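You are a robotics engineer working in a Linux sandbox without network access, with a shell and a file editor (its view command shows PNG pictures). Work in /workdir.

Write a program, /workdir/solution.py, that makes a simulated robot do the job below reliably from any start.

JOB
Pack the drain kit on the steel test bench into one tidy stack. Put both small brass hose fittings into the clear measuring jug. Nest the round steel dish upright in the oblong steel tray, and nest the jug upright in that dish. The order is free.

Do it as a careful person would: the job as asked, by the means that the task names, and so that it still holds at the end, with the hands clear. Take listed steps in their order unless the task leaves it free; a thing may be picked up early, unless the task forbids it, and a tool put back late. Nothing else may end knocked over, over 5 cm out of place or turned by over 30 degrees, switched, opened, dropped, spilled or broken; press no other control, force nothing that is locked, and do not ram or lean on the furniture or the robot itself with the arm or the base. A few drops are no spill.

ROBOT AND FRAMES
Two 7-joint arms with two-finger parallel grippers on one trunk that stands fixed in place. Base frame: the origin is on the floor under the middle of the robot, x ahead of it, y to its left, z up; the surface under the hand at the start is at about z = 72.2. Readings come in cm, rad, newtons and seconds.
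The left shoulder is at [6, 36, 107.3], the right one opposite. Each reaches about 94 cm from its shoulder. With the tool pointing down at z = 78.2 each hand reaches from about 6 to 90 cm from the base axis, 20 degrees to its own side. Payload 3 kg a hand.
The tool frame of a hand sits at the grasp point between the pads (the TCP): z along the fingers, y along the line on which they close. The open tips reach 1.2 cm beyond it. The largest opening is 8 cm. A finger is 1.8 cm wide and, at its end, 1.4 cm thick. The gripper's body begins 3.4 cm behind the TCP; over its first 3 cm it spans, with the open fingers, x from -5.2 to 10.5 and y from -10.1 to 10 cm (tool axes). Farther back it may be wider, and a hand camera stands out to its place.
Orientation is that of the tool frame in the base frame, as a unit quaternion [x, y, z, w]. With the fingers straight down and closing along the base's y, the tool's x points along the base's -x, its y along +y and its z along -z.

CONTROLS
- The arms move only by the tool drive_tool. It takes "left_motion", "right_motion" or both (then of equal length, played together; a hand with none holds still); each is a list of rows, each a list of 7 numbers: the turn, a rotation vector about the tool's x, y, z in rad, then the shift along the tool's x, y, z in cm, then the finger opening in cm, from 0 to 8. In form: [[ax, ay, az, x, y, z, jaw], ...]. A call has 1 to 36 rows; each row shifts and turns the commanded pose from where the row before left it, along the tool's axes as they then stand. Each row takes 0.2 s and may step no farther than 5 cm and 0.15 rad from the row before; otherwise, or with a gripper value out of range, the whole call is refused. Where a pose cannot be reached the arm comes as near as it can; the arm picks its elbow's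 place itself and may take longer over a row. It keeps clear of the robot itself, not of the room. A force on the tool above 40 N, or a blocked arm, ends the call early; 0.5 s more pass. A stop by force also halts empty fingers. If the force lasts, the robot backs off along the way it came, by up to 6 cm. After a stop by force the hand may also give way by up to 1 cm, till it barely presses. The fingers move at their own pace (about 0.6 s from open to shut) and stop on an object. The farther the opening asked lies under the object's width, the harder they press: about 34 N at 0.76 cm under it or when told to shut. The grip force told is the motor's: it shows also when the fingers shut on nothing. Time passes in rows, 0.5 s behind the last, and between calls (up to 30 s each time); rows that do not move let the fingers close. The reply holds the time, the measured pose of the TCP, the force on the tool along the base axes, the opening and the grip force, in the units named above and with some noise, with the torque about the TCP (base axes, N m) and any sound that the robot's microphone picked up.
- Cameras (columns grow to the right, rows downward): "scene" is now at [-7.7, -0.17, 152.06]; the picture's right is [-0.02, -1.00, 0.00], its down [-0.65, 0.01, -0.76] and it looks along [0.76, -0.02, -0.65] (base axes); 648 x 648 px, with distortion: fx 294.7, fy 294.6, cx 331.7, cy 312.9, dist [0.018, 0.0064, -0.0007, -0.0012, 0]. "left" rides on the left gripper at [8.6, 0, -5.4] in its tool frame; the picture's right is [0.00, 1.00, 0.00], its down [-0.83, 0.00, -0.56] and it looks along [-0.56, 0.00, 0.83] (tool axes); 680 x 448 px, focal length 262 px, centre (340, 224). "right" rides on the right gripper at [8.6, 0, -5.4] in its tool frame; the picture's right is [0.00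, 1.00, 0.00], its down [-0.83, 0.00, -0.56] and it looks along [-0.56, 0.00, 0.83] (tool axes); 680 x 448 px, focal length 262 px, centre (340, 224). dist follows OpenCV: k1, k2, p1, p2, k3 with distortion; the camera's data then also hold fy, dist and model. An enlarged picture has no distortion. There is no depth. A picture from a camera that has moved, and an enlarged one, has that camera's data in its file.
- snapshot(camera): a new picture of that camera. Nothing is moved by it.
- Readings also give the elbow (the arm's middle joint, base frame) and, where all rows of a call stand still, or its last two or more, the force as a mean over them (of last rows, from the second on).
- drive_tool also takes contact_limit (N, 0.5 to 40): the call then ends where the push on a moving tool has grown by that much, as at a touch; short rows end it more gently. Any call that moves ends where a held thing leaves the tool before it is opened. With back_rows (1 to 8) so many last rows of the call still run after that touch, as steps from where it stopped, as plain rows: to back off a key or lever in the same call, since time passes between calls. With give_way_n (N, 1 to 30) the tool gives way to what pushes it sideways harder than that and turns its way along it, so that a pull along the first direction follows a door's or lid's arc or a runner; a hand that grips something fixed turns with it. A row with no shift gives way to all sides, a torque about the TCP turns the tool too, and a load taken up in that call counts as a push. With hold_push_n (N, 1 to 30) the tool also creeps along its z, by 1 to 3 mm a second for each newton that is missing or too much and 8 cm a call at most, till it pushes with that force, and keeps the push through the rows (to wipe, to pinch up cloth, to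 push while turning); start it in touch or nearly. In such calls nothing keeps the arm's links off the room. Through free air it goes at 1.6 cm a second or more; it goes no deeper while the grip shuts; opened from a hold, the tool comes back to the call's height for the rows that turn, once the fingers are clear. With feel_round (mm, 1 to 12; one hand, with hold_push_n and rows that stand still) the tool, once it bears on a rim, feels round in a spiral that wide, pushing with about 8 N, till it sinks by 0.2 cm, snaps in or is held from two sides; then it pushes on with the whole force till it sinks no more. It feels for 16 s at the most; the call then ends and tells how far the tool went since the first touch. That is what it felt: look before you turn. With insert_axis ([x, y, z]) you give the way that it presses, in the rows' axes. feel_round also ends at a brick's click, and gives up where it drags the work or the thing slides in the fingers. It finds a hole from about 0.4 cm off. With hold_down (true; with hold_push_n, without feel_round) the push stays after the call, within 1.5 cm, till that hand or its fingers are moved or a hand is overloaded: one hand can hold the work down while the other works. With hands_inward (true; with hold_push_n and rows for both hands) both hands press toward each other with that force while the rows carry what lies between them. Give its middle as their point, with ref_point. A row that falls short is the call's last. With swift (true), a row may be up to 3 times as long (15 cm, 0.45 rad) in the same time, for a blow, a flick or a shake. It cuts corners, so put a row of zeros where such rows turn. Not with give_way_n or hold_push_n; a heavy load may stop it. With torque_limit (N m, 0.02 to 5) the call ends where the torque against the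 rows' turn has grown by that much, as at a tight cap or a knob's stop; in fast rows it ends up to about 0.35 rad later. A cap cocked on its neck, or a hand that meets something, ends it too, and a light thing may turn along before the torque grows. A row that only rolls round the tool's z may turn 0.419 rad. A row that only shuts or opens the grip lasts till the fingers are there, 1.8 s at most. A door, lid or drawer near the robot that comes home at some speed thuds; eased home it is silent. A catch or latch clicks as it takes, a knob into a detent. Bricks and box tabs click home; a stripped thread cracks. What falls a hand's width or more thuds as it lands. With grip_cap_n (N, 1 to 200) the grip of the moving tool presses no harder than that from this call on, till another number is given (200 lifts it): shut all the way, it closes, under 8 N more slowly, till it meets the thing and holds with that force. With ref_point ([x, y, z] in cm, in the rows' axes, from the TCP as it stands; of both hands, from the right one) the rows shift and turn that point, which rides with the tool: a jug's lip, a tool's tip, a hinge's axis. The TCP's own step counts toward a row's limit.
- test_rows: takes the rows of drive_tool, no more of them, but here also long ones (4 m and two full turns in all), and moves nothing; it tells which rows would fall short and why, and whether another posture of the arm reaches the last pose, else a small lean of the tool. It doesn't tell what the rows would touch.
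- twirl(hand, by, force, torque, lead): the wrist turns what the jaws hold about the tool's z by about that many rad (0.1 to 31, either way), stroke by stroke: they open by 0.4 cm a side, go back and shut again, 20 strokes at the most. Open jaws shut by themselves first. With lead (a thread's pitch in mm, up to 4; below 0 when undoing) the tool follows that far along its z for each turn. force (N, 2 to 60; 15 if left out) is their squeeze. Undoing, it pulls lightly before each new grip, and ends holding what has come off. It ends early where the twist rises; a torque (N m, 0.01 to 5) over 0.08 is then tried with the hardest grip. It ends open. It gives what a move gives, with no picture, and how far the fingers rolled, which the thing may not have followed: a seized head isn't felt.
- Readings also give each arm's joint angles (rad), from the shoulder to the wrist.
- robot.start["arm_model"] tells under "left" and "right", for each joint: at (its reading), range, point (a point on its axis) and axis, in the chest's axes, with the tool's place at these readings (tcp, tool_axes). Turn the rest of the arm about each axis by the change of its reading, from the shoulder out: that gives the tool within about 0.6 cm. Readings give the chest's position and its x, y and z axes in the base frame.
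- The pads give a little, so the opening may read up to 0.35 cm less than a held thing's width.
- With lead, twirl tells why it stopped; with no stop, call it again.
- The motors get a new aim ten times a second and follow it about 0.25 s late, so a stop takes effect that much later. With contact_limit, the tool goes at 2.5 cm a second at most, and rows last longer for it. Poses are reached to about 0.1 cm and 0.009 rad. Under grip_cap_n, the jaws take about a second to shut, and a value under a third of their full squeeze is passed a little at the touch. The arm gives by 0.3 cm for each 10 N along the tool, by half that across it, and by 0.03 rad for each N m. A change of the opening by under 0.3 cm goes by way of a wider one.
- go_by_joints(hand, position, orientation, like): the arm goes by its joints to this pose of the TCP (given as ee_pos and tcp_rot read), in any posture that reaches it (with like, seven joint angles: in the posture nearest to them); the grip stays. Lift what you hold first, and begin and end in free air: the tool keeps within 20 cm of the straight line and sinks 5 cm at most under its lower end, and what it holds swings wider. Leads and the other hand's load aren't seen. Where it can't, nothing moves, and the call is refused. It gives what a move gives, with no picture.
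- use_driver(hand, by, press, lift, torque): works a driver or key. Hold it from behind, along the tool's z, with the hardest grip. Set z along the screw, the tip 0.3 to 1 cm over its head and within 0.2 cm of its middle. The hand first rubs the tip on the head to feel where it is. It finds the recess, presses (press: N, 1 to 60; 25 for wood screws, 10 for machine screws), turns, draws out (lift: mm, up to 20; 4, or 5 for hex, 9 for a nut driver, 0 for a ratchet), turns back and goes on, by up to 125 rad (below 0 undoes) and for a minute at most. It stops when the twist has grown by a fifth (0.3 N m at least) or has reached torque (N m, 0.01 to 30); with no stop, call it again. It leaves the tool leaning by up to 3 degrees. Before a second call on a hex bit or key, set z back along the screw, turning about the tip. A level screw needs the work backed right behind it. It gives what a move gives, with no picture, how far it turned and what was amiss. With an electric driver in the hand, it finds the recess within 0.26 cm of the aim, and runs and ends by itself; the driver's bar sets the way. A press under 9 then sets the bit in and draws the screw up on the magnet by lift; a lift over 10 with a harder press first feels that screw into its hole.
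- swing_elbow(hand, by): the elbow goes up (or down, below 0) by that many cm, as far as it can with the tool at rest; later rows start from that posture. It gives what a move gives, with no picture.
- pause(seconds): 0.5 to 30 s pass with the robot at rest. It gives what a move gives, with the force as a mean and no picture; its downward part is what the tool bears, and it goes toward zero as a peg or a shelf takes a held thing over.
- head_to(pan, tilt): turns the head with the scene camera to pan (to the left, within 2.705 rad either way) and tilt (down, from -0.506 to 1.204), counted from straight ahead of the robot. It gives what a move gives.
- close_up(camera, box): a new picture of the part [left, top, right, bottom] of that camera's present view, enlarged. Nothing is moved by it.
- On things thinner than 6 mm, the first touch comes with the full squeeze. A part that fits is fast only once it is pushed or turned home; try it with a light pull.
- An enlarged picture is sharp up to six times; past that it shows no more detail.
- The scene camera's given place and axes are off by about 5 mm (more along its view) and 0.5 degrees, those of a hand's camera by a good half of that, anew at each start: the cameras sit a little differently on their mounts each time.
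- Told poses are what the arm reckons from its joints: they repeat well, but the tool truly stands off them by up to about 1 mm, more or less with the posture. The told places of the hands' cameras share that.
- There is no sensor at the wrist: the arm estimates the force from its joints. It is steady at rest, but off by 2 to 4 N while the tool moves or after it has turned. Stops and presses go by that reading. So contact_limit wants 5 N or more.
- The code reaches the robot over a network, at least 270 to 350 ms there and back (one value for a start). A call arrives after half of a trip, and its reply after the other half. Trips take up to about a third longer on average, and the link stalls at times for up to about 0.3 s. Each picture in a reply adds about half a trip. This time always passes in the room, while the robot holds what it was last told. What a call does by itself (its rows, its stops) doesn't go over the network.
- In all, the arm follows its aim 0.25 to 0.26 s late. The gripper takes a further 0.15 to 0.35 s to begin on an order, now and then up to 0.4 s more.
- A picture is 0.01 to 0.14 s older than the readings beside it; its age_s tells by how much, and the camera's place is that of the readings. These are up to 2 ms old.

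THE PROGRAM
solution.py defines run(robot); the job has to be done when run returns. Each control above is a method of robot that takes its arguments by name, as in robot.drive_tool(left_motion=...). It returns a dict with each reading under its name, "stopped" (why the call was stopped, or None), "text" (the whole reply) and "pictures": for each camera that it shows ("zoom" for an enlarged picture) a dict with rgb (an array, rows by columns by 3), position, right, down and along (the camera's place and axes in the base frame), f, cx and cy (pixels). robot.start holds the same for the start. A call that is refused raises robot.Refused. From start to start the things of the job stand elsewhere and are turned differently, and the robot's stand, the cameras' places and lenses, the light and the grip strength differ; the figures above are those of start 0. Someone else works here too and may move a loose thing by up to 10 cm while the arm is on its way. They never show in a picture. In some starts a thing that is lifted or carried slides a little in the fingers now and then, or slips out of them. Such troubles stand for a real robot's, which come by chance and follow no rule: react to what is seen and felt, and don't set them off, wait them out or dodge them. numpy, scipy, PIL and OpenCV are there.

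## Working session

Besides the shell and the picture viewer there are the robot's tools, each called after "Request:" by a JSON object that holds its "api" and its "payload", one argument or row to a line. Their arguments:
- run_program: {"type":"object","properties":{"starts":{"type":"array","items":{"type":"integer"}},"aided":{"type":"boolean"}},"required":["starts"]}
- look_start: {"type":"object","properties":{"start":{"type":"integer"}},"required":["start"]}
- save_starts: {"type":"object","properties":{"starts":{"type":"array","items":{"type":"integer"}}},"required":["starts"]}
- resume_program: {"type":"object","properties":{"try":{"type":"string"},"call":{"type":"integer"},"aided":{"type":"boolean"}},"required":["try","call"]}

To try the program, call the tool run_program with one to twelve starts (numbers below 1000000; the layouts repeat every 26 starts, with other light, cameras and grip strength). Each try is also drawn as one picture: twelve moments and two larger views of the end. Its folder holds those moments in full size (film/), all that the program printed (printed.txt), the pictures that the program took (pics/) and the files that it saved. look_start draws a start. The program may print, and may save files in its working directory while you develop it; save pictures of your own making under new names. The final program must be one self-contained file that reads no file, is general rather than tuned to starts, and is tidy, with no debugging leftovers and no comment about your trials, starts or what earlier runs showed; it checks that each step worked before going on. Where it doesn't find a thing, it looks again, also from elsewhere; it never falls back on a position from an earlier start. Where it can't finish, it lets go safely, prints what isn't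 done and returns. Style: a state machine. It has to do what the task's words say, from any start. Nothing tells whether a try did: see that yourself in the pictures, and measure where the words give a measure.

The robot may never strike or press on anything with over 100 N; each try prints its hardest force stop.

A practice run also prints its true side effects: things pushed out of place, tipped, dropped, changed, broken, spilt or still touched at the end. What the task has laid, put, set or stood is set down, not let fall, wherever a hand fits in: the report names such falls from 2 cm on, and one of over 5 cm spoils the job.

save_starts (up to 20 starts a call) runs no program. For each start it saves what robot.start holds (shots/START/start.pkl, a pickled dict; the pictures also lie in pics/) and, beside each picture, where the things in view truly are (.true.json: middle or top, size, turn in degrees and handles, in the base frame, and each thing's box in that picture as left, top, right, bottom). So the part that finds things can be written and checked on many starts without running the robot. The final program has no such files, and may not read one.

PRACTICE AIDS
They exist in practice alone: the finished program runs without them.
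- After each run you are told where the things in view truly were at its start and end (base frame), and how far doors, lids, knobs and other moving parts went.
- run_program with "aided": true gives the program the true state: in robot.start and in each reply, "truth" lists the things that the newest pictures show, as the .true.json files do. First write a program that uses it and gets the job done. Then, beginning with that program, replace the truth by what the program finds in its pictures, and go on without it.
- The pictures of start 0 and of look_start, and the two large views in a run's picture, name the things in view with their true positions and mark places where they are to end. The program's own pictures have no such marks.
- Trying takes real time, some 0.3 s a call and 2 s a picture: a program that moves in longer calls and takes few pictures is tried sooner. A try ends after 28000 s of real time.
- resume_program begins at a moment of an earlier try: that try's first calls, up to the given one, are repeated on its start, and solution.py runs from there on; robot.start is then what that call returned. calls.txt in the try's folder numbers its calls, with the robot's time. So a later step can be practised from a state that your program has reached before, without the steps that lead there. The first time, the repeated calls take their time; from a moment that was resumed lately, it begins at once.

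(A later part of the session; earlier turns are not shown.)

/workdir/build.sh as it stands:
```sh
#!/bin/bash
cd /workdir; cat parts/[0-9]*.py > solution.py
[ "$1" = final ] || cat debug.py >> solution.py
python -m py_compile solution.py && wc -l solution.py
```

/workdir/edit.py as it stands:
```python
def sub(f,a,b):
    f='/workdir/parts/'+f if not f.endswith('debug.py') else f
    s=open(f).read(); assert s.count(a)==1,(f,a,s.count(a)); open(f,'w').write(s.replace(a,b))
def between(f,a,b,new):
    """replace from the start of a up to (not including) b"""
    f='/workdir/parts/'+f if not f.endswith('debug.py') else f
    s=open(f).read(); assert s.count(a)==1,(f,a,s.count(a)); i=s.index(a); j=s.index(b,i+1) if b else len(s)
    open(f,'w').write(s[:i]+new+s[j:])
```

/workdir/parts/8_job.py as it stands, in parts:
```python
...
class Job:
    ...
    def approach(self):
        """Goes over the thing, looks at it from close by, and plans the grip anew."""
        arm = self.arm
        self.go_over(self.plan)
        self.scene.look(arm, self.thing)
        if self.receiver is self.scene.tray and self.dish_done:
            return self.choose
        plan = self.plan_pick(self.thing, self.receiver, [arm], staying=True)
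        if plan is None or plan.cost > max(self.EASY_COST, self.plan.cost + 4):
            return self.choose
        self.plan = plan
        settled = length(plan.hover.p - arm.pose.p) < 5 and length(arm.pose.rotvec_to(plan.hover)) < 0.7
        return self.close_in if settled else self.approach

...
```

```bash
cd /workdir && python - <<'E'
from edit import *
sub('8_job.py','''self.plan.cost + 4):
            return self.choose''','''self.plan.cost + 4):
            self.failed.append(self.plan.tool)
            return self.choose''')
E
./build.sh
```

```text
1703 solution.py
```

Request:
{"api": "run_program", "payload": {
  "starts": [24,2],
  "aided": true
}}

```text
start 24: the program ran to its end; ended at 472 s after 210 calls; force stops 0; side effects: none; picture: runs/029_start24/film.png
truly, at the start (base frame, cm): brass hose nipple middle [59.3, -50.8, 73.9], turned -23.0 degrees; jug top [61.0, -29.4, 72.6], turned 95.0 degrees; brass hose union middle [72.8, 4.3, 73.7], turned 87.0 degrees; steel parts dish middle [76.4, 37.4, 74.3], turned -79.0 degrees; drip tray top [90.4, 5.1, 72.6], turned -107.0 degrees; measuring jug middle [60.9, -28.0, 79.4], turned 95.0 degrees; parts dish top [76.4, 37.4, 73.6], turned -79.0 degrees; motor shaft middle [67.8, -54.4, 83.5], turned to 0.0 degrees (shut 0.0, open 360.0)
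truly, at the end (base frame, cm): brass hose nipple middle [92.6, 6.6, 77.9], turned -14.0 degrees; jug top [90.1, 5.5, 76.3], turned -54.0 degrees; brass hose union middle [89.5, 5.0, 77.8], turned -62.0 degrees; steel parts dish middle [90.5, 5.0, 76.6], turned 101.0 degrees; drip tray top [90.4, 5.1, 72.6], turned -107.0 degrees; measuring jug middle [90.9, 4.3, 83.2], turned -54.0 degrees; parts dish top [90.5, 5.0, 75.9], turned 101.0 degrees
truly, parts that move: motor shaft turns from 0 (shut) to 360 (open) degrees: 0 at the start, 0 to 0 on the way, 0 at the end; drive isolator turns from 0 (shut) to 90 (open) degrees: 0 at the start, 0 to 0 on the way, 0 at the end
The drain kit is packed.

start 2: the program ran to its end; ended at 515 s after 218 calls; force stops 0; side effects: none; picture: runs/029_start2/film.png
truly, at the start (base frame, cm): brass hose nipple middle [66.0, -37.1, 73.9], turned -134.0 degrees; jug top [67.2, -7.2, 72.6], turned 177.0 degrees; brass hose union middle [62.7, 14.7, 73.7], turned 87.0 degrees; steel parts dish middle [66.9, 31.7, 74.3], turned -16.0 degrees; drip tray top [91.5, 21.9, 72.6], turned 175.0 degrees; measuring jug middle [65.7, -7.1, 79.4], turned 177.0 degrees; parts dish top [66.9, 31.7, 73.6], turned -16.0 degrees; motor shaft middle [67.8, -39.4, 83.5], turned to 0.0 degrees (shut 0.0, open 360.0)
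truly, at the end (base frame, cm): brass hose nipple middle [94.1, 22.4, 78.0], turned 47.0 degrees; jug top [91.8, 21.7, 76.3], turned 119.0 degrees; brass hose union middle [90.8, 20.8, 77.8], turned 108.0 degrees; steel parts dish middle [91.6, 21.9, 76.6], turned -155.0 degrees; drip tray top [91.6, 21.9, 72.6], turned 175.0 degrees; measuring jug middle [91.0, 23.0, 83.1], turned 119.0 degrees; parts dish top [91.6, 21.9, 75.9], turned -155.0 degrees
truly, parts that move: motor shaft turns from 0 (shut) to 360 (open) degrees: 0 at the start, 0 to 0 on the way, 0 at the end; drive isolator turns from 0 (shut) to 90 (open) degrees: 0 at the start, 0 to 0 on the way, 0 at the end
The drain kit is packed.
```

```bash
cd /workdir; cut -c1-190 runs/029_start24/dbg.txt | sed -n 1,200p
```

```text
#0 t0 first_look [array([ 0.11,  0.16, -0.57]), array([-0.11, -0.07,  0.17])]
   #0 bench sh 0.31 seen 2.07 [ 56.23 -29.12  72.2 ] y0 t0.0
#0 t0 survey 
   #6 bench sh 0.50 seen 1.48 [ 55.84 -29.17  72.2 ] y-0 t0.0
   #7 confirm dish True sh 0.79 seen 1.00 [76.48 37.42 72.2 ] y0 t0.0 err [0.08 0.02 0.  ] truetilt 0
   #8 confirm tray True sh 0.87 seen 0.92 [90.42  5.13 72.2 ] y73 t0.0 err [0.02 0.03 0.  ] truetilt 0 dyaw 179.9
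   #9 confirm jug True sh 0.48 seen 1.00 [ 61.03 -29.24  72.2 ] y93 t0.0 err [0.03 0.16 0.  ] truetilt 0 dyaw -2.4
   fittings [(array([72.87,  4.52]), 'union err [0.07 0.22] dyaw 3 tilt 0'), (array([ 59.18, -50.83]), 'nipple err [-0.12 -0.03] dyaw -7 tilt 0')] doubtful 0 clutter 758
#9 t14 choose 
the right hand takes the fitting to the jug
#9 t14 approach right cost 0.2 [72.87  4.52 74.09] lean 10 yaw 30 jaw 5.2 j5 -0.0
   #15 fitting U sh 0.51 seen 1.00 [72.65  4.27] union err [-0.15 -0.03] dyaw -0 tilt 0
#15 t35 close_in gap 5.21 F [0.  1.1 0.8] at [70.81  3.27 87.91]
   #18 fitting U sh 0.72 seen 1.00 [72.6   4.25] union err [-0.2  -0.05] dyaw 0 tilt 0
#18 t42 grasp right cost 0.2 [72.6   4.25 74.09] lean 10 yaw 27 jaw 5.2 j5 -0.0
#20 t48 lift gap 3.35 F [ 0.  -0.1  0. ] at [72.6   4.21 74.03]
#21 t50 carry right cost 0.0 [ 61.03 -29.24  84.3 ] lean 0 yaw 27 jaw 4.6 j5 0.0
   #24 confirm jug True sh 0.56 seen 0.88 [ 60.99 -29.36  72.2 ] y93 t0.0 err [-0.01  0.04  0.  ] truetilt 0 dyaw -2.4
#24 t56 drop_in right cost 0.0 [ 60.99 -29.36  84.3 ] lean 0 yaw 27 jaw 4.6 j5 0.0
   #28 in jug 1 area 10.5 mid [-0.21  0.24] true [array([-0.19,  0.21]), array([-21.3 ,   2.67])]
#28 t66 choose gap 4.64 F [ 0.5 -0.3 -1.2] at [ 60.95 -29.36  98.34]
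the right hand takes the fitting to the jug
#28 t66 approach right cost 0.9 [ 59.18 -50.83  74.09] lean 10 yaw -20 jaw 5.2 j5 -0.0
   #33 fitting N sh 0.44 seen 1.00 [ 59.35 -50.69] nipple err [0.05 0.11] dyaw -1 tilt 0
#33 t74 close_in gap 5.24 F [ 0.1 -1.   1.3] at [ 56.83 -49.97  87.95]
   #36 fitting N sh 0.52 seen 1.00 [ 59.38 -50.74] nipple err [0.08 0.06] dyaw -0 tilt 0
#36 t82 grasp right cost 0.2 [ 59.38 -50.74  74.09] lean 10 yaw -24 jaw 5.2 j5 -0.1
#38 t88 lift gap 2.97 F [0.4 1.7 0.1] at [ 59.36 -50.69  74.1 ]
#39 t90 carry right cost 0.0 [ 60.99 -29.36  84.3 ] lean 0 yaw 35 jaw 4.6 j5 0.0
   #42 confirm jug True sh 0.58 seen 0.90 [ 60.94 -29.39  72.2 ] y94 t0.0 err [-0.06  0.01  0.  ] truetilt 0 dyaw -0.6
#42 t96 drop_in right cost 0.0 [ 60.94 -29.39  84.3 ] lean 0 yaw 35 jaw 4.6 j5 0.0
   #46 in jug 2 area 18.0 mid [0.28 0.68] true [array([ 0.14, -0.81]), array([0.51, 2.77])]
#46 t105 choose gap 4.56 F [ 1.   0.7 -0.7] at [ 60.89 -29.39  98.27]
the left hand takes the dish to the side
#46 t105 approach left cost 0.0 [69.58 37.41 75.3 ] lean 13 yaw -90 jaw 3.0 j5 0.0
   #52 confirm dish True sh 0.79 seen 1.00 [76.53 37.35 72.2 ] y-0 t0.0 err [ 0.13 -0.05  0.  ] truetilt 0
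#52 t122 close_in gap 2.97 F [-0.7  1.3  0.8] at [66.42 37.43 88.89]
   #54 confirm dish True sh 0.73 seen 0.92 [76.55 37.4  72.2 ] y-1 t0.0 err [0.15 0.   0.  ] truetilt 0
#54 t127 grasp left cost 0.0 [69.65 37.43 75.3 ] lean 13 yaw -90 jaw 3.0 j5 0.0
#56 t132 lift gap 0.51 F [-3.4  1.2  3.9] at [69.76 37.5  75.57]
   #58 in hand dish sh 0.69 seen 0.62 [76.37 37.31 75.42] y-1 t7.0 err [0.22 0.02 0.  ] truetilt 7 gap 0.46
#58 t134 carry left cost 1.7 [63.35 -1.28 75.23] lean 20 yaw -0 jaw 1.6 j5 -0.2
   #61 in hand dish sh 0.63 seen 0.58 [63.63  5.47 75.3 ] y90 t0.6 err [-0.06 -0.02  0.1 ] truetilt 1 gap 0.46
#61 t143 set_down left cost 0.1 [63.39 -1.05 75.11] lean 20 yaw -1 jaw 1.6 j5 -0.2
   touch True [-3.5, -3.0, -3.6, -3.4, -3.1, -3.5, -3.0, -2.9, -2.4, -0.6]
#72 t164 release gap 0.46 F [ 0.  -0.7 -0.5] at [63.39 -1.   75.23]
   #75 confirm dish True sh 0.79 seen 1.00 [63.56  5.82 72.2 ] y90 t0.0 err [0.06 0.02 0.  ] truetilt 0
#75 t168 choose gap 1.57 F [ 0.   0.9 -3.4] at [63.3  -5.79 88.31]
the left hand takes the dish to the side
#75 t168 approach left cost 0.0 [57.59  9.29 75.3 ] lean 13 yaw -120 jaw 3.0 j5 0.0
   #78 confirm dish True sh 0.68 seen 1.00 [63.66  5.75 72.2 ] y89 t0.0 err [ 0.16 -0.05  0.  ] truetilt 0
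#78 t179 close_in gap 2.97 F [ 0.  -3.   0.4] at [54.87 10.9  88.96]
   #80 confirm dish True sh 0.62 seen 0.92 [63.74  5.7  72.2 ] y89 t0.0 err [ 0.24 -0.1   0.  ] truetilt 0
#80 t185 grasp left cost 0.0 [57.81  9.21 75.3 ] lean 13 yaw -121 jaw 3.0 j5 0.0
#82 t190 lift gap 0.3 F [ 1.2 -0.8  6.7] at [58.    9.28 75.67]
   #84 in hand dish sh 0.62 seen 0.56 [63.46  5.52 75.46] y88 t5.7 err [ 0.23 -0.01 -0.05] truetilt 6 gap 0.27
#84 t192 carry left cost 0.1 [59.61 -0.06 75.34] lean 19 yaw -31 jaw 1.6 j5 -0.4
   #87 in hand dish sh 0.67 seen 0.55 [63.51  5.71 75.24] y178 t0.1 err [0.11 0.11 0.04] truetilt 0 gap 0.27
#87 t201 set_down left cost 0.1 [59.57  0.08 75.22] lean 19 yaw -31 jaw 1.6 j5 -0.4
   touch True [-4.7, -5.0, -5.0, -5.5, -4.7, -4.0, -4.4, -5.0, -4.5, -2.1]
#98 t221 release gap 0.27 F [ 1.8 -0.3 -1.8] at [59.59  0.   75.28]
   #101 confirm dish True sh 0.80 seen 1.00 [63.43  5.65 72.2 ] y178 t0.0 err [0.03 0.05 0.  ] truetilt 0
#101 t225 choose gap 1.65 F [ 0.3 -1.9 -1.1] at [57.06 -3.78 88.45]
the left hand takes the dish to the tray
#101 t225 approach left cost 0.3 [57.59  9.32 75.3 ] lean 13 yaw 58 jaw 3.0 j5 0.1
   #104 confirm dish True sh 0.79 seen 1.00 [63.35  5.57 72.2 ] y178 t0.0 err [-0.05 -0.03  0.  ] truetilt 0
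#104 t234 close_in gap 2.97 F [ 3.2  0.1 -4.1] at [54.94 11.01 88.92]
   #106 confirm dish True sh 0.70 seen 0.92 [63.31  5.57 72.2 ] y178 t0.0 err [-0.09 -0.03  0.  ] truetilt 0
#106 t242 grasp left cost 0.3 [57.47  9.24 75.3 ] lean 13 yaw 58 jaw 3.0 j5 0.1
#108 t247 lift gap 0.54 F [-1.3 -1.   3.6] at [57.51  9.28 75.59]
   #110 in hand dish sh 0.66 seen 0.63 [62.92  5.81 75.46] y178 t6.6 err [-0.17 -0.    0.05] truetilt 7 gap 0.46
#110 t248 carry left cost 0.4 [84.73  8.73 77.65] lean 19 yaw 58 jaw 1.6 j5 0.1
   #113 in hand dish sh 0.73 seen 0.74 [90.91  5.34 77.04] y-179 t2.6 err [-0.04 -0.04  0.04] truetilt 3 gap 0.43
   #114 confirm tray True sh 0.77 seen 0.43 [90.41  5.04 72.2 ] y73 t0.0 err [ 0.01 -0.06  0.  ] truetilt 0 dyaw -179.8
#114 t255 perch left cost 0.5 [84.36  8.61 78.4 ] lean 20 yaw 57 jaw 1.6 j5 0.2
   #116 perch sh 0.76/0.80 seen 0.38 rel [-0.   -0.04  6.6 ] tilt 0.2 true [ 0.03 -0.1   6.4 ] tilt 0 cam [-5.8  10.94 13.8 ] trayh -0.15
#118 t263 release gap 0.43 F [-0.2  1.  -0.1] at [84.36  8.69 78.4 ]
   #121 confirm dish True sh 0.80 seen 1.00 [90.47  4.97 74.53] y179 t0.2 err [-0.03 -0.02  0.03] truetilt 0
#121 t268 choose gap 1.62 F [-2.1 -0.3  0.4] at [80.76 11.64 91.42]
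the right hand takes the jug to the side
#121 t268 approach right cost 0.0 [ 66.52 -28.96  84.45] lean 4 yaw 94 jaw 3.0 j5 0.0
   #127 confirm jug True sh 0.58 seen 1.00 [ 61.08 -29.43  72.2 ] y97 t0.0 err [0.18 0.07 0.  ] truetilt 0 dyaw 1.8
#127 t287 approach right cost 0.0 [ 55.52 -30.09  84.45] lean 4 yaw 97 jaw 3.0 j5 -0.0
   #130 confirm jug True sh 0.60 seen 1.00 [ 60.98 -29.5   72.2 ] y94 t0.0 err [ 0.08 -0.    0.  ] truetilt 0 dyaw -1.0
#130 t291 close_in gap 2.97 F [ 0.2  0.8 -0.4] at [ 54.62 -30.24  98.38]
   #132 confirm jug True sh 0.65 seen 0.83 [ 60.96 -29.59  72.2 ] y90 t0.0 err [ 0.06 -0.09  0.  ] truetilt 0 dyaw -4.8
#132 t297 grasp right cost 0.0 [ 55.37 -29.98  84.45] lean 4 yaw 94 jaw 3.0 j5 -0.0
#134 t302 lift gap 0.46 F [ 0.3 -0.1 -1.2] at [ 55.39 -29.98  84.46]
   #136 in hand jug sh 0.64 seen 0.63 [ 60.93 -29.87  76.32] y87 t1.0 err [ 0.03 -0.17  0.22] truetilt 0 dyaw -6.2 gap 0.43
#136 t304 carry right cost 1.2 [67.32 -2.48 84.28] lean 5 yaw -41 jaw 2.2 j5 -0.0
   #139 in hand jug sh 0.70 seen 0.57 [63.62 -6.44 75.21] y-48 t0.5 err [-0.08  0.36  0.11] truetilt 1 dyaw -6.1 gap 0.43
#139 t314 set_down right cost 0.0 [67.24 -2.76 84.35] lean 4 yaw -41 jaw 2.2 j5 -0.0
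   touch True [-2.6, -2.4, -1.7, -1.4, -1.8, -2.7, -2.7, -2.1, -0.0]
#149 t333 release gap 0.43 F [ 1.6 -1.   0.3] at [67.24 -2.71 84.45]
   #152 confirm jug True sh 0.56 seen 1.00 [63.47 -6.8  72.2 ] y-46 t0.0 err [-0.13  0.2   0.  ] truetilt 0 dyaw -3.9
#152 t338 choose gap 2.24 F [ 1.3 -1.3 -0.2] at [67.94 -1.98 98.31]
the right hand takes the jug to the side
#152 t338 approach right cost 0.0 [67.49 -2.9  84.45] lean 4 yaw 134 jaw 3.0 j5 -0.0
   #156 confirm jug True sh 0.63 seen 1.00 [63.73 -6.92 72.2 ] y-41 t0.0 err [0.13 0.08 0.  ] truetilt 0 dyaw 0.5
#156 t355 close_in gap 3.05 F [ -1.3   8.  -10. ] at [68.25 -2.26 98.27]
   #158 confirm jug True sh 0.61 seen 0.92 [63.83 -6.94 72.2 ] y-43 t0.0 err [0.23 0.06 0.  ] truetilt 0 dyaw -0.8
#158 t362 grasp right cost 0.0 [67.54 -2.74 84.45] lean 4 yaw 139 jaw 3.0 j5 -0.0
#160 t366 lift gap 0.46 F [-1.4 -0.7 -0.5] at [67.47 -2.79 84.49]
   #162 in hand jug sh 0.67 seen 0.61 [64.27 -6.79 76.32] y-38 t1.1 err [0.37 0.11 0.12] truetilt 1 dyaw 2.2 gap 0.43
#162 t368 carry right cost 0.0 [66.85 -2.49 84.3 ] lean 5 yaw 139 jaw 2.2 j5 -0.0
   #165 in hand jug sh 0.66 seen 0.61 [63.35 -6.77 75.35] y-37 t0.4 err [0.35 0.13 0.25] truetilt 1 dyaw 2.6 gap 0.43
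#165 t374 set_down right cost 0.0 [66.81 -2.47 84.2 ] lean 5 yaw 139 jaw 2.2 j5 -0.0
   touch True [-3.4, -3.8, -3.5, -2.9, -3.1, -2.9, -1.8, 1.6]
#174 t391 release gap 0.43 F [ 0.  -0.3  1.8] at [66.86 -2.39 84.48]
   #177 confirm jug True sh 0.66 seen 1.00 [63.31 -6.58 72.2 ] y-39 t0.0 err [0.21 0.22 0.  ] truetilt 0 dyaw 0.9
#177 t396 choose gap 2.24 F [ 0.6  0.1 -1.3] at [67.56 -1.58 98.24]
the left hand takes the jug to the dish
#177 t396 approach left cost 5.7 [ 59.78 -10.93  84.93] lean 24 yaw -41 jaw 3.0 j5 -0.2
   #183 confirm jug True sh 0.64 seen 1.00 [63.06 -6.74 72.2 ] y-40 t0.0 err [-0.04  0.06  0.  ] truetilt 0 dyaw -0.1
#183 t416 close_in gap 3.02 F [ 0.9 -0.2  1.5] at [54.86 -7.94 97.68]
   #185 confirm jug True sh 0.58 seen 0.83 [63.05 -6.7  72.2 ] y-40 t0.0 err [-0.05  0.1   0.  ] truetilt 0 dyaw -0.2
#185 t424 grasp left cost 5.8 [ 59.44 -10.98  84.93] lean 24 yaw -42 jaw 3.0 j5 -0.2
#187 t429 lift gap 0.46 F [-3.3  0.2 -0.4] at [ 59.42 -11.02  84.92]
   #189 in hand jug sh 0.72 seen 0.50 [62.82 -6.77 76.35] y-40 t1.0 err [-0.18  0.03  0.25] truetilt 1 dyaw -0.1 gap 0.46
   #190 in jug 2 area 17.9 mid [0.46 1.08] true [array([ 0.08, -0.72]), array([0.52, 2.79])]
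#190 t431 carry left cost 1.5 [85.23  1.98 88.41] lean 24 yaw -57 jaw 2.2 j5 0.2
   #193 in hand jug sh 0.63 seen 0.65 [90.04  5.12 80.26] y-58 t1.2 err [-0.06  0.12 -0.04] truetilt 1 dyaw -2.8 gap 0.46
   #194 in jug 2 area 25.8 mid [0.76 1.14] true [array([ 0.1 , -0.77]), array([0.4, 2.7])]
   #195 confirm dish True sh 0.41 seen 0.72 [90.76  5.25 74.24] y179 t5.8 err [ 0.2   0.46 -0.27] truetilt 0
#195 t439 set_down left cost 2.2 [85.37  2.29 88.71] lean 24 yaw -57 jaw 2.2 j5 0.2
   touch True [-2.5, -2.5, -2.1, -2.6, -2.9, -1.8, -1.6, 0.3]
#204 t459 release gap 0.46 F [ 0.  -1.8  0.4] at [85.41  2.34 88.97]
   #207 confirm dish True sh 0.77 seen 1.00 [90.62  4.98 74.52] y73 t0.6 err [ 0.13 -0.    0.02] truetilt 0
   #208 confirm jug True sh 0.54 seen 1.00 [89.95  5.59 75.97] y-58 t0.9 err [-0.15  0.09  0.07] truetilt 0 dyaw -4.0
#208 t463 choose gap 2.16 F [ 1.  -2.5 -0.2] at [ 81.42   6.25 101.65]
#208 t463 wind_up 
The drain kit is packed.
```

```bash
cd /workdir && ls && wc -l parts/*.py && cat parts/1_head.py parts/2_vision.py
```

```text
__pycache__
bench.pkl
brass.pkl
build.sh
debug.py
dev.py
edit.py
exp2.py
exp3.py
exp4.py
exp5.py
exp6.py
jugs.pkl
lib0.py
mont.py
ov.py
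parts
parts_v1
parts_v2
perch.pkl
perchcal.pkl
pics
room1.py
room2.py
runs
shape1.py
shots
solution.py
start0
t1.py
t10.py
t11.py
t12.py
t13.py
t14.py
t15.py
t16.py
t17.py
t18.py
t2.py
t20.py
t21.py
t22.py
t23.py
t24.py
t25.py
t26.py
t27.py
t28.py
t29.py
t3.py
t30.py
t31.py
t32.py
t33.py
t34.py
t35.py
t36.py
t37.py
t4.py
t5.py
t6.py
t7.py
t8.py
t9.py
tab.py
v
  129 parts/1_head.py
   97 parts/2_vision.py
  232 parts/3_shapes.py
  172 parts/4_find.py
  170 parts/5_arm.py
  144 parts/6_room.py
  217 parts/7_scene.py
  443 parts/8_job.py
 1604 total
"""Pack the drain kit: both brass fittings into the jug, the dish into the tray, the jug into the dish.

Lengths are in cm and angles in degrees unless a name says otherwise; places are in the base frame.
"""
import contextlib
import copy
import itertools
from dataclasses import dataclass, replace

import cv2
import numpy as np
from scipy import fft, ndimage
from scipy.spatial import KDTree
from scipy.spatial.transform import Rotation

BENCH_Z = 72.2
UP = np.array([0.0, 0.0, 1.0])
NO_POINTS = np.empty((0, 3))


class Mishap(Exception):
    """A step did not go as planned."""


# ---------------------------------------------------------------- geometry

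def turn(axis, degrees):
    return Rotation.from_euler(axis, degrees, degrees=True).as_matrix()


def heading(vector):
    return np.degrees(np.arctan2(vector[1], vector[0]))


def toward(degrees):
    return turn("z", degrees)[:, 0]


def wrap(degrees):
    return (degrees + 180) % 360 - 180


def length(vectors):
    return np.linalg.norm(vectors, axis=-1)


def ring(radius, z, count=72):
    angles = np.linspace(0, 2 * np.pi, count, endpoint=False)
    return np.stack([radius * np.cos(angles), radius * np.sin(angles), z + 0 * angles], axis=1)


def polyline(corners, spacing):
    """Evenly spaced points along the straight pieces between corners."""
    corners = np.asarray(corners, float)
    run = np.concatenate([[0], np.cumsum(length(np.diff(corners, axis=0)))])
    at = np.linspace(0, run[-1], max(2, int(run[-1] / spacing) + 1))
    return np.stack([np.interp(at, run, column) for column in corners.T], axis=1)


def lattice(*axes):
    return np.array(list(itertools.product(*axes)), float)


def corners(box):
    return lattice(*np.transpose(box))


def filled(box, spacing):
    return lattice(*(np.linspace(low, high, int(np.ceil((high - low) / spacing)) + 1) for low, high in zip(*box)))


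class Pose:
    """A place p and an orientation R; pose @ other chains poses or moves points."""

    def __init__(self, p=(0, 0, 0), R=np.eye(3)):
        self.p, self.R = np.array(p, float), np.array(R, float)

    def __matmul__(self, other):
        if isinstance(other, Pose):
            return Pose(self.p + self.R @ other.p, self.R @ other.R)
        return self.p + np.asarray(other, float) @ self.R.T

    def inverse(self):
        return Pose(-self.p @ self.R, self.R.T)

    def shifted(self, by):
        return Pose(self.p + by, self.R)

    def turned(self, rotvec):
        return Pose(self.p, Rotation.from_rotvec(rotvec).as_matrix() @ self.R)

    def backed(self, distance):
        """The pose drawn back along its own z."""
        return self.shifted(-distance * self.R[:, 2])

    def rotvec_to(self, other):
        return Rotation.from_matrix(other.R @ self.R.T).as_rotvec()

    def blend(self, other, share):
        return self.turned(share * self.rotvec_to(other)).shifted(share * (other.p - self.p))

    def levelled(self):
        axis = np.cross(self.R[:, 2], UP)
        return self.turned(axis * np.radians(self.tilt) / max(length(axis), 1e-9))

    @property
    def yaw(self):
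        return heading(self.levelled().R[:, 0])

    @property
    def height(self):
        return self.p[2] - BENCH_Z

    @property
    def tilt(self):
        return np.degrees(np.arccos(np.clip(self.R[2, 2], -1, 1)))


def spun(degrees):
    return Pose(R=turn("z", degrees))


def standing(xy, yaw=0.0, height=0.0):
    return Pose([xy[0], xy[1], BENCH_Z + height], turn("z", yaw))


def pointing(yaw, pitch=0.0, roll=0.0):
    """Tool axes: fingers down, camera behind them as seen along yaw; pitch leans the tips ahead, roll to the left."""
    return turn("z", yaw) @ turn("y", -pitch) @ turn("x", roll) @ np.diag([-1.0, 1.0, -1.0])


# ---------------------------------------------------------------- pictures

class View:
    """One picture with its camera model and a mask of the pixels that may be used."""

    def __init__(self, picture):
        self.rgb = np.asarray(picture["rgb"], np.float32)
        self.grey = self.rgb.mean(axis=2)
        red, green, blue = np.log(cv2.GaussianBlur(self.rgb, None, 1.2) + 8).transpose(2, 0, 1)
        self.warmth, self.redness = red - blue, red - green
        self.eye = np.array(picture["position"], float)
        self.axes = np.array([picture["right"], picture["down"], picture["along"]], float)
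        self.focal = np.array([picture["f"], picture.get("fy", picture["f"])], float)
        self.centre = np.array([picture["cx"], picture["cy"]], float) - 0.5
        self.dist = picture.get("dist")
        self.usable = np.ones(self.grey.shape, np.float32)
        self.grain = max(0.5, float(np.median(np.abs(np.diff(self.grey, axis=1)))))

    def depth(self, points):
        return (points - self.eye) @ self.axes[2]

    def project(self, points):
        local = (points - self.eye) @ self.axes.T
        xy = np.clip(local[..., :2] / np.maximum(local[..., 2:], 1e-3), -20, 20)
        if self.dist is not None:
            k1, k2, p1, p2, k3 = self.dist
            xy = np.clip(xy, -2, 2)
            x, y = xy[..., 0], xy[..., 1]
            r2 = x * x + y * y
            gain = 1 + k1 * r2 + k2 * r2 ** 2 + k3 * r2 ** 3
            xy = np.stack([x * gain + 2 * p1 * x * y + p2 * (r2 + 2 * x * x),
                           y * gain + p1 * (r2 + 2 * y * y) + 2 * p2 * x * y], axis=-1)
        return self.centre + self.focal * xy

    @staticmethod
    def sample(image, pixels, border=cv2.BORDER_REPLICATE):
        pixels = pixels.astype(np.float32)
        return cv2.remap(image, pixels.reshape(len(pixels), -1, 2), None, cv2.INTER_LINEAR,
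                         borderMode=border).reshape(pixels.shape[:-1] + image.shape[2:])

    def shows(self, pixels):
        return self.sample(self.usable, pixels, cv2.BORDER_CONSTANT) > 0.99

    def moved(self, by):
        """This view with its camera's place and axes corrected by a pose."""
        view = copy.copy(self)
        view.eye, view.axes = by @ self.eye, self.axes @ by.R.T
        return view

    def without(self, *solids):
        """This view with the outlines of some convex solids, given by their corners, masked out."""
        view = copy.copy(self)
        view.usable = self.usable.copy()
        for corners in solids:
            ahead = corners[self.depth(corners) > 0.5]
            if len(ahead) > 2:
                hull = cv2.convexHull(np.round(self.project(ahead)).astype(np.int32))
                cv2.fillConvexPoly(view.usable, hull, 0)
                cv2.polylines(view.usable, [hull], True, 0, 5)
        return view


class Chart:
    """A level grid over a rectangle in some frame, on to which pictures are laid."""

    def __init__(self, frame, low, high, cell):
        self.frame, self.low, self.cell = frame, np.array(low, float), cell
        x, y = np.meshgrid(np.arange(low[0], high[0], cell), np.arange(low[1], high[1], cell))
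        self.points = frame @ np.stack([x, y, 0 * x], axis=-1)

    def pixels(self, view, height):
        return view.project(self.points + height * UP)

    def edges(self, view, height):
        """The picture's edges at that height as complex numbers: strength, and twice the direction across them."""
        pixels = self.pixels(view, height)
        shrink = np.median(view.focal[0] * self.cell / length(self.points + height * UP - view.eye))
        grey = view.sample(cv2.GaussianBlur(view.grey, None, max(0.6, 0.4 * shrink)), pixels)
        dy, dx = np.gradient(cv2.GaussianBlur(grey, None, 0.7))
        power = cv2.GaussianBlur(dx * dx + dy * dy, None, 2.0) + (0.5 * view.grain) ** 2
        return np.complex64((dx + 1j * dy) ** 2 / power * ndimage.binary_erosion(view.shows(pixels), iterations=2))

    def warming(self, view, height):
        """Steps in the picture's warmth at that height, as complex numbers that point to the warmer side."""
        pixels = self.pixels(view, height)
        dy, dx = np.gradient(cv2.GaussianBlur(view.sample(view.warmth, pixels), None, 1.0))
        step = dx + 1j * dy
        return np.complex64(step / np.hypot(abs(step), 0.02) * ndimage.binary_erosion(view.shows(pixels), iterations=2))

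    def coldness(self, view, height):
        """How much colder than its wide surroundings the picture is at that height, from -1 to 1."""
        pixels = self.pixels(view, height)
        warmth, shown = view.sample(view.warmth, pixels), np.float32(view.shows(pixels))
        around = [cv2.GaussianBlur(layer, None, 15 / self.cell) for layer in (warmth * shown, shown)]
        return np.complex64(np.clip((around[0] / (around[1] + 1e-6) - warmth) / 0.15, -1, 1) * shown)
```

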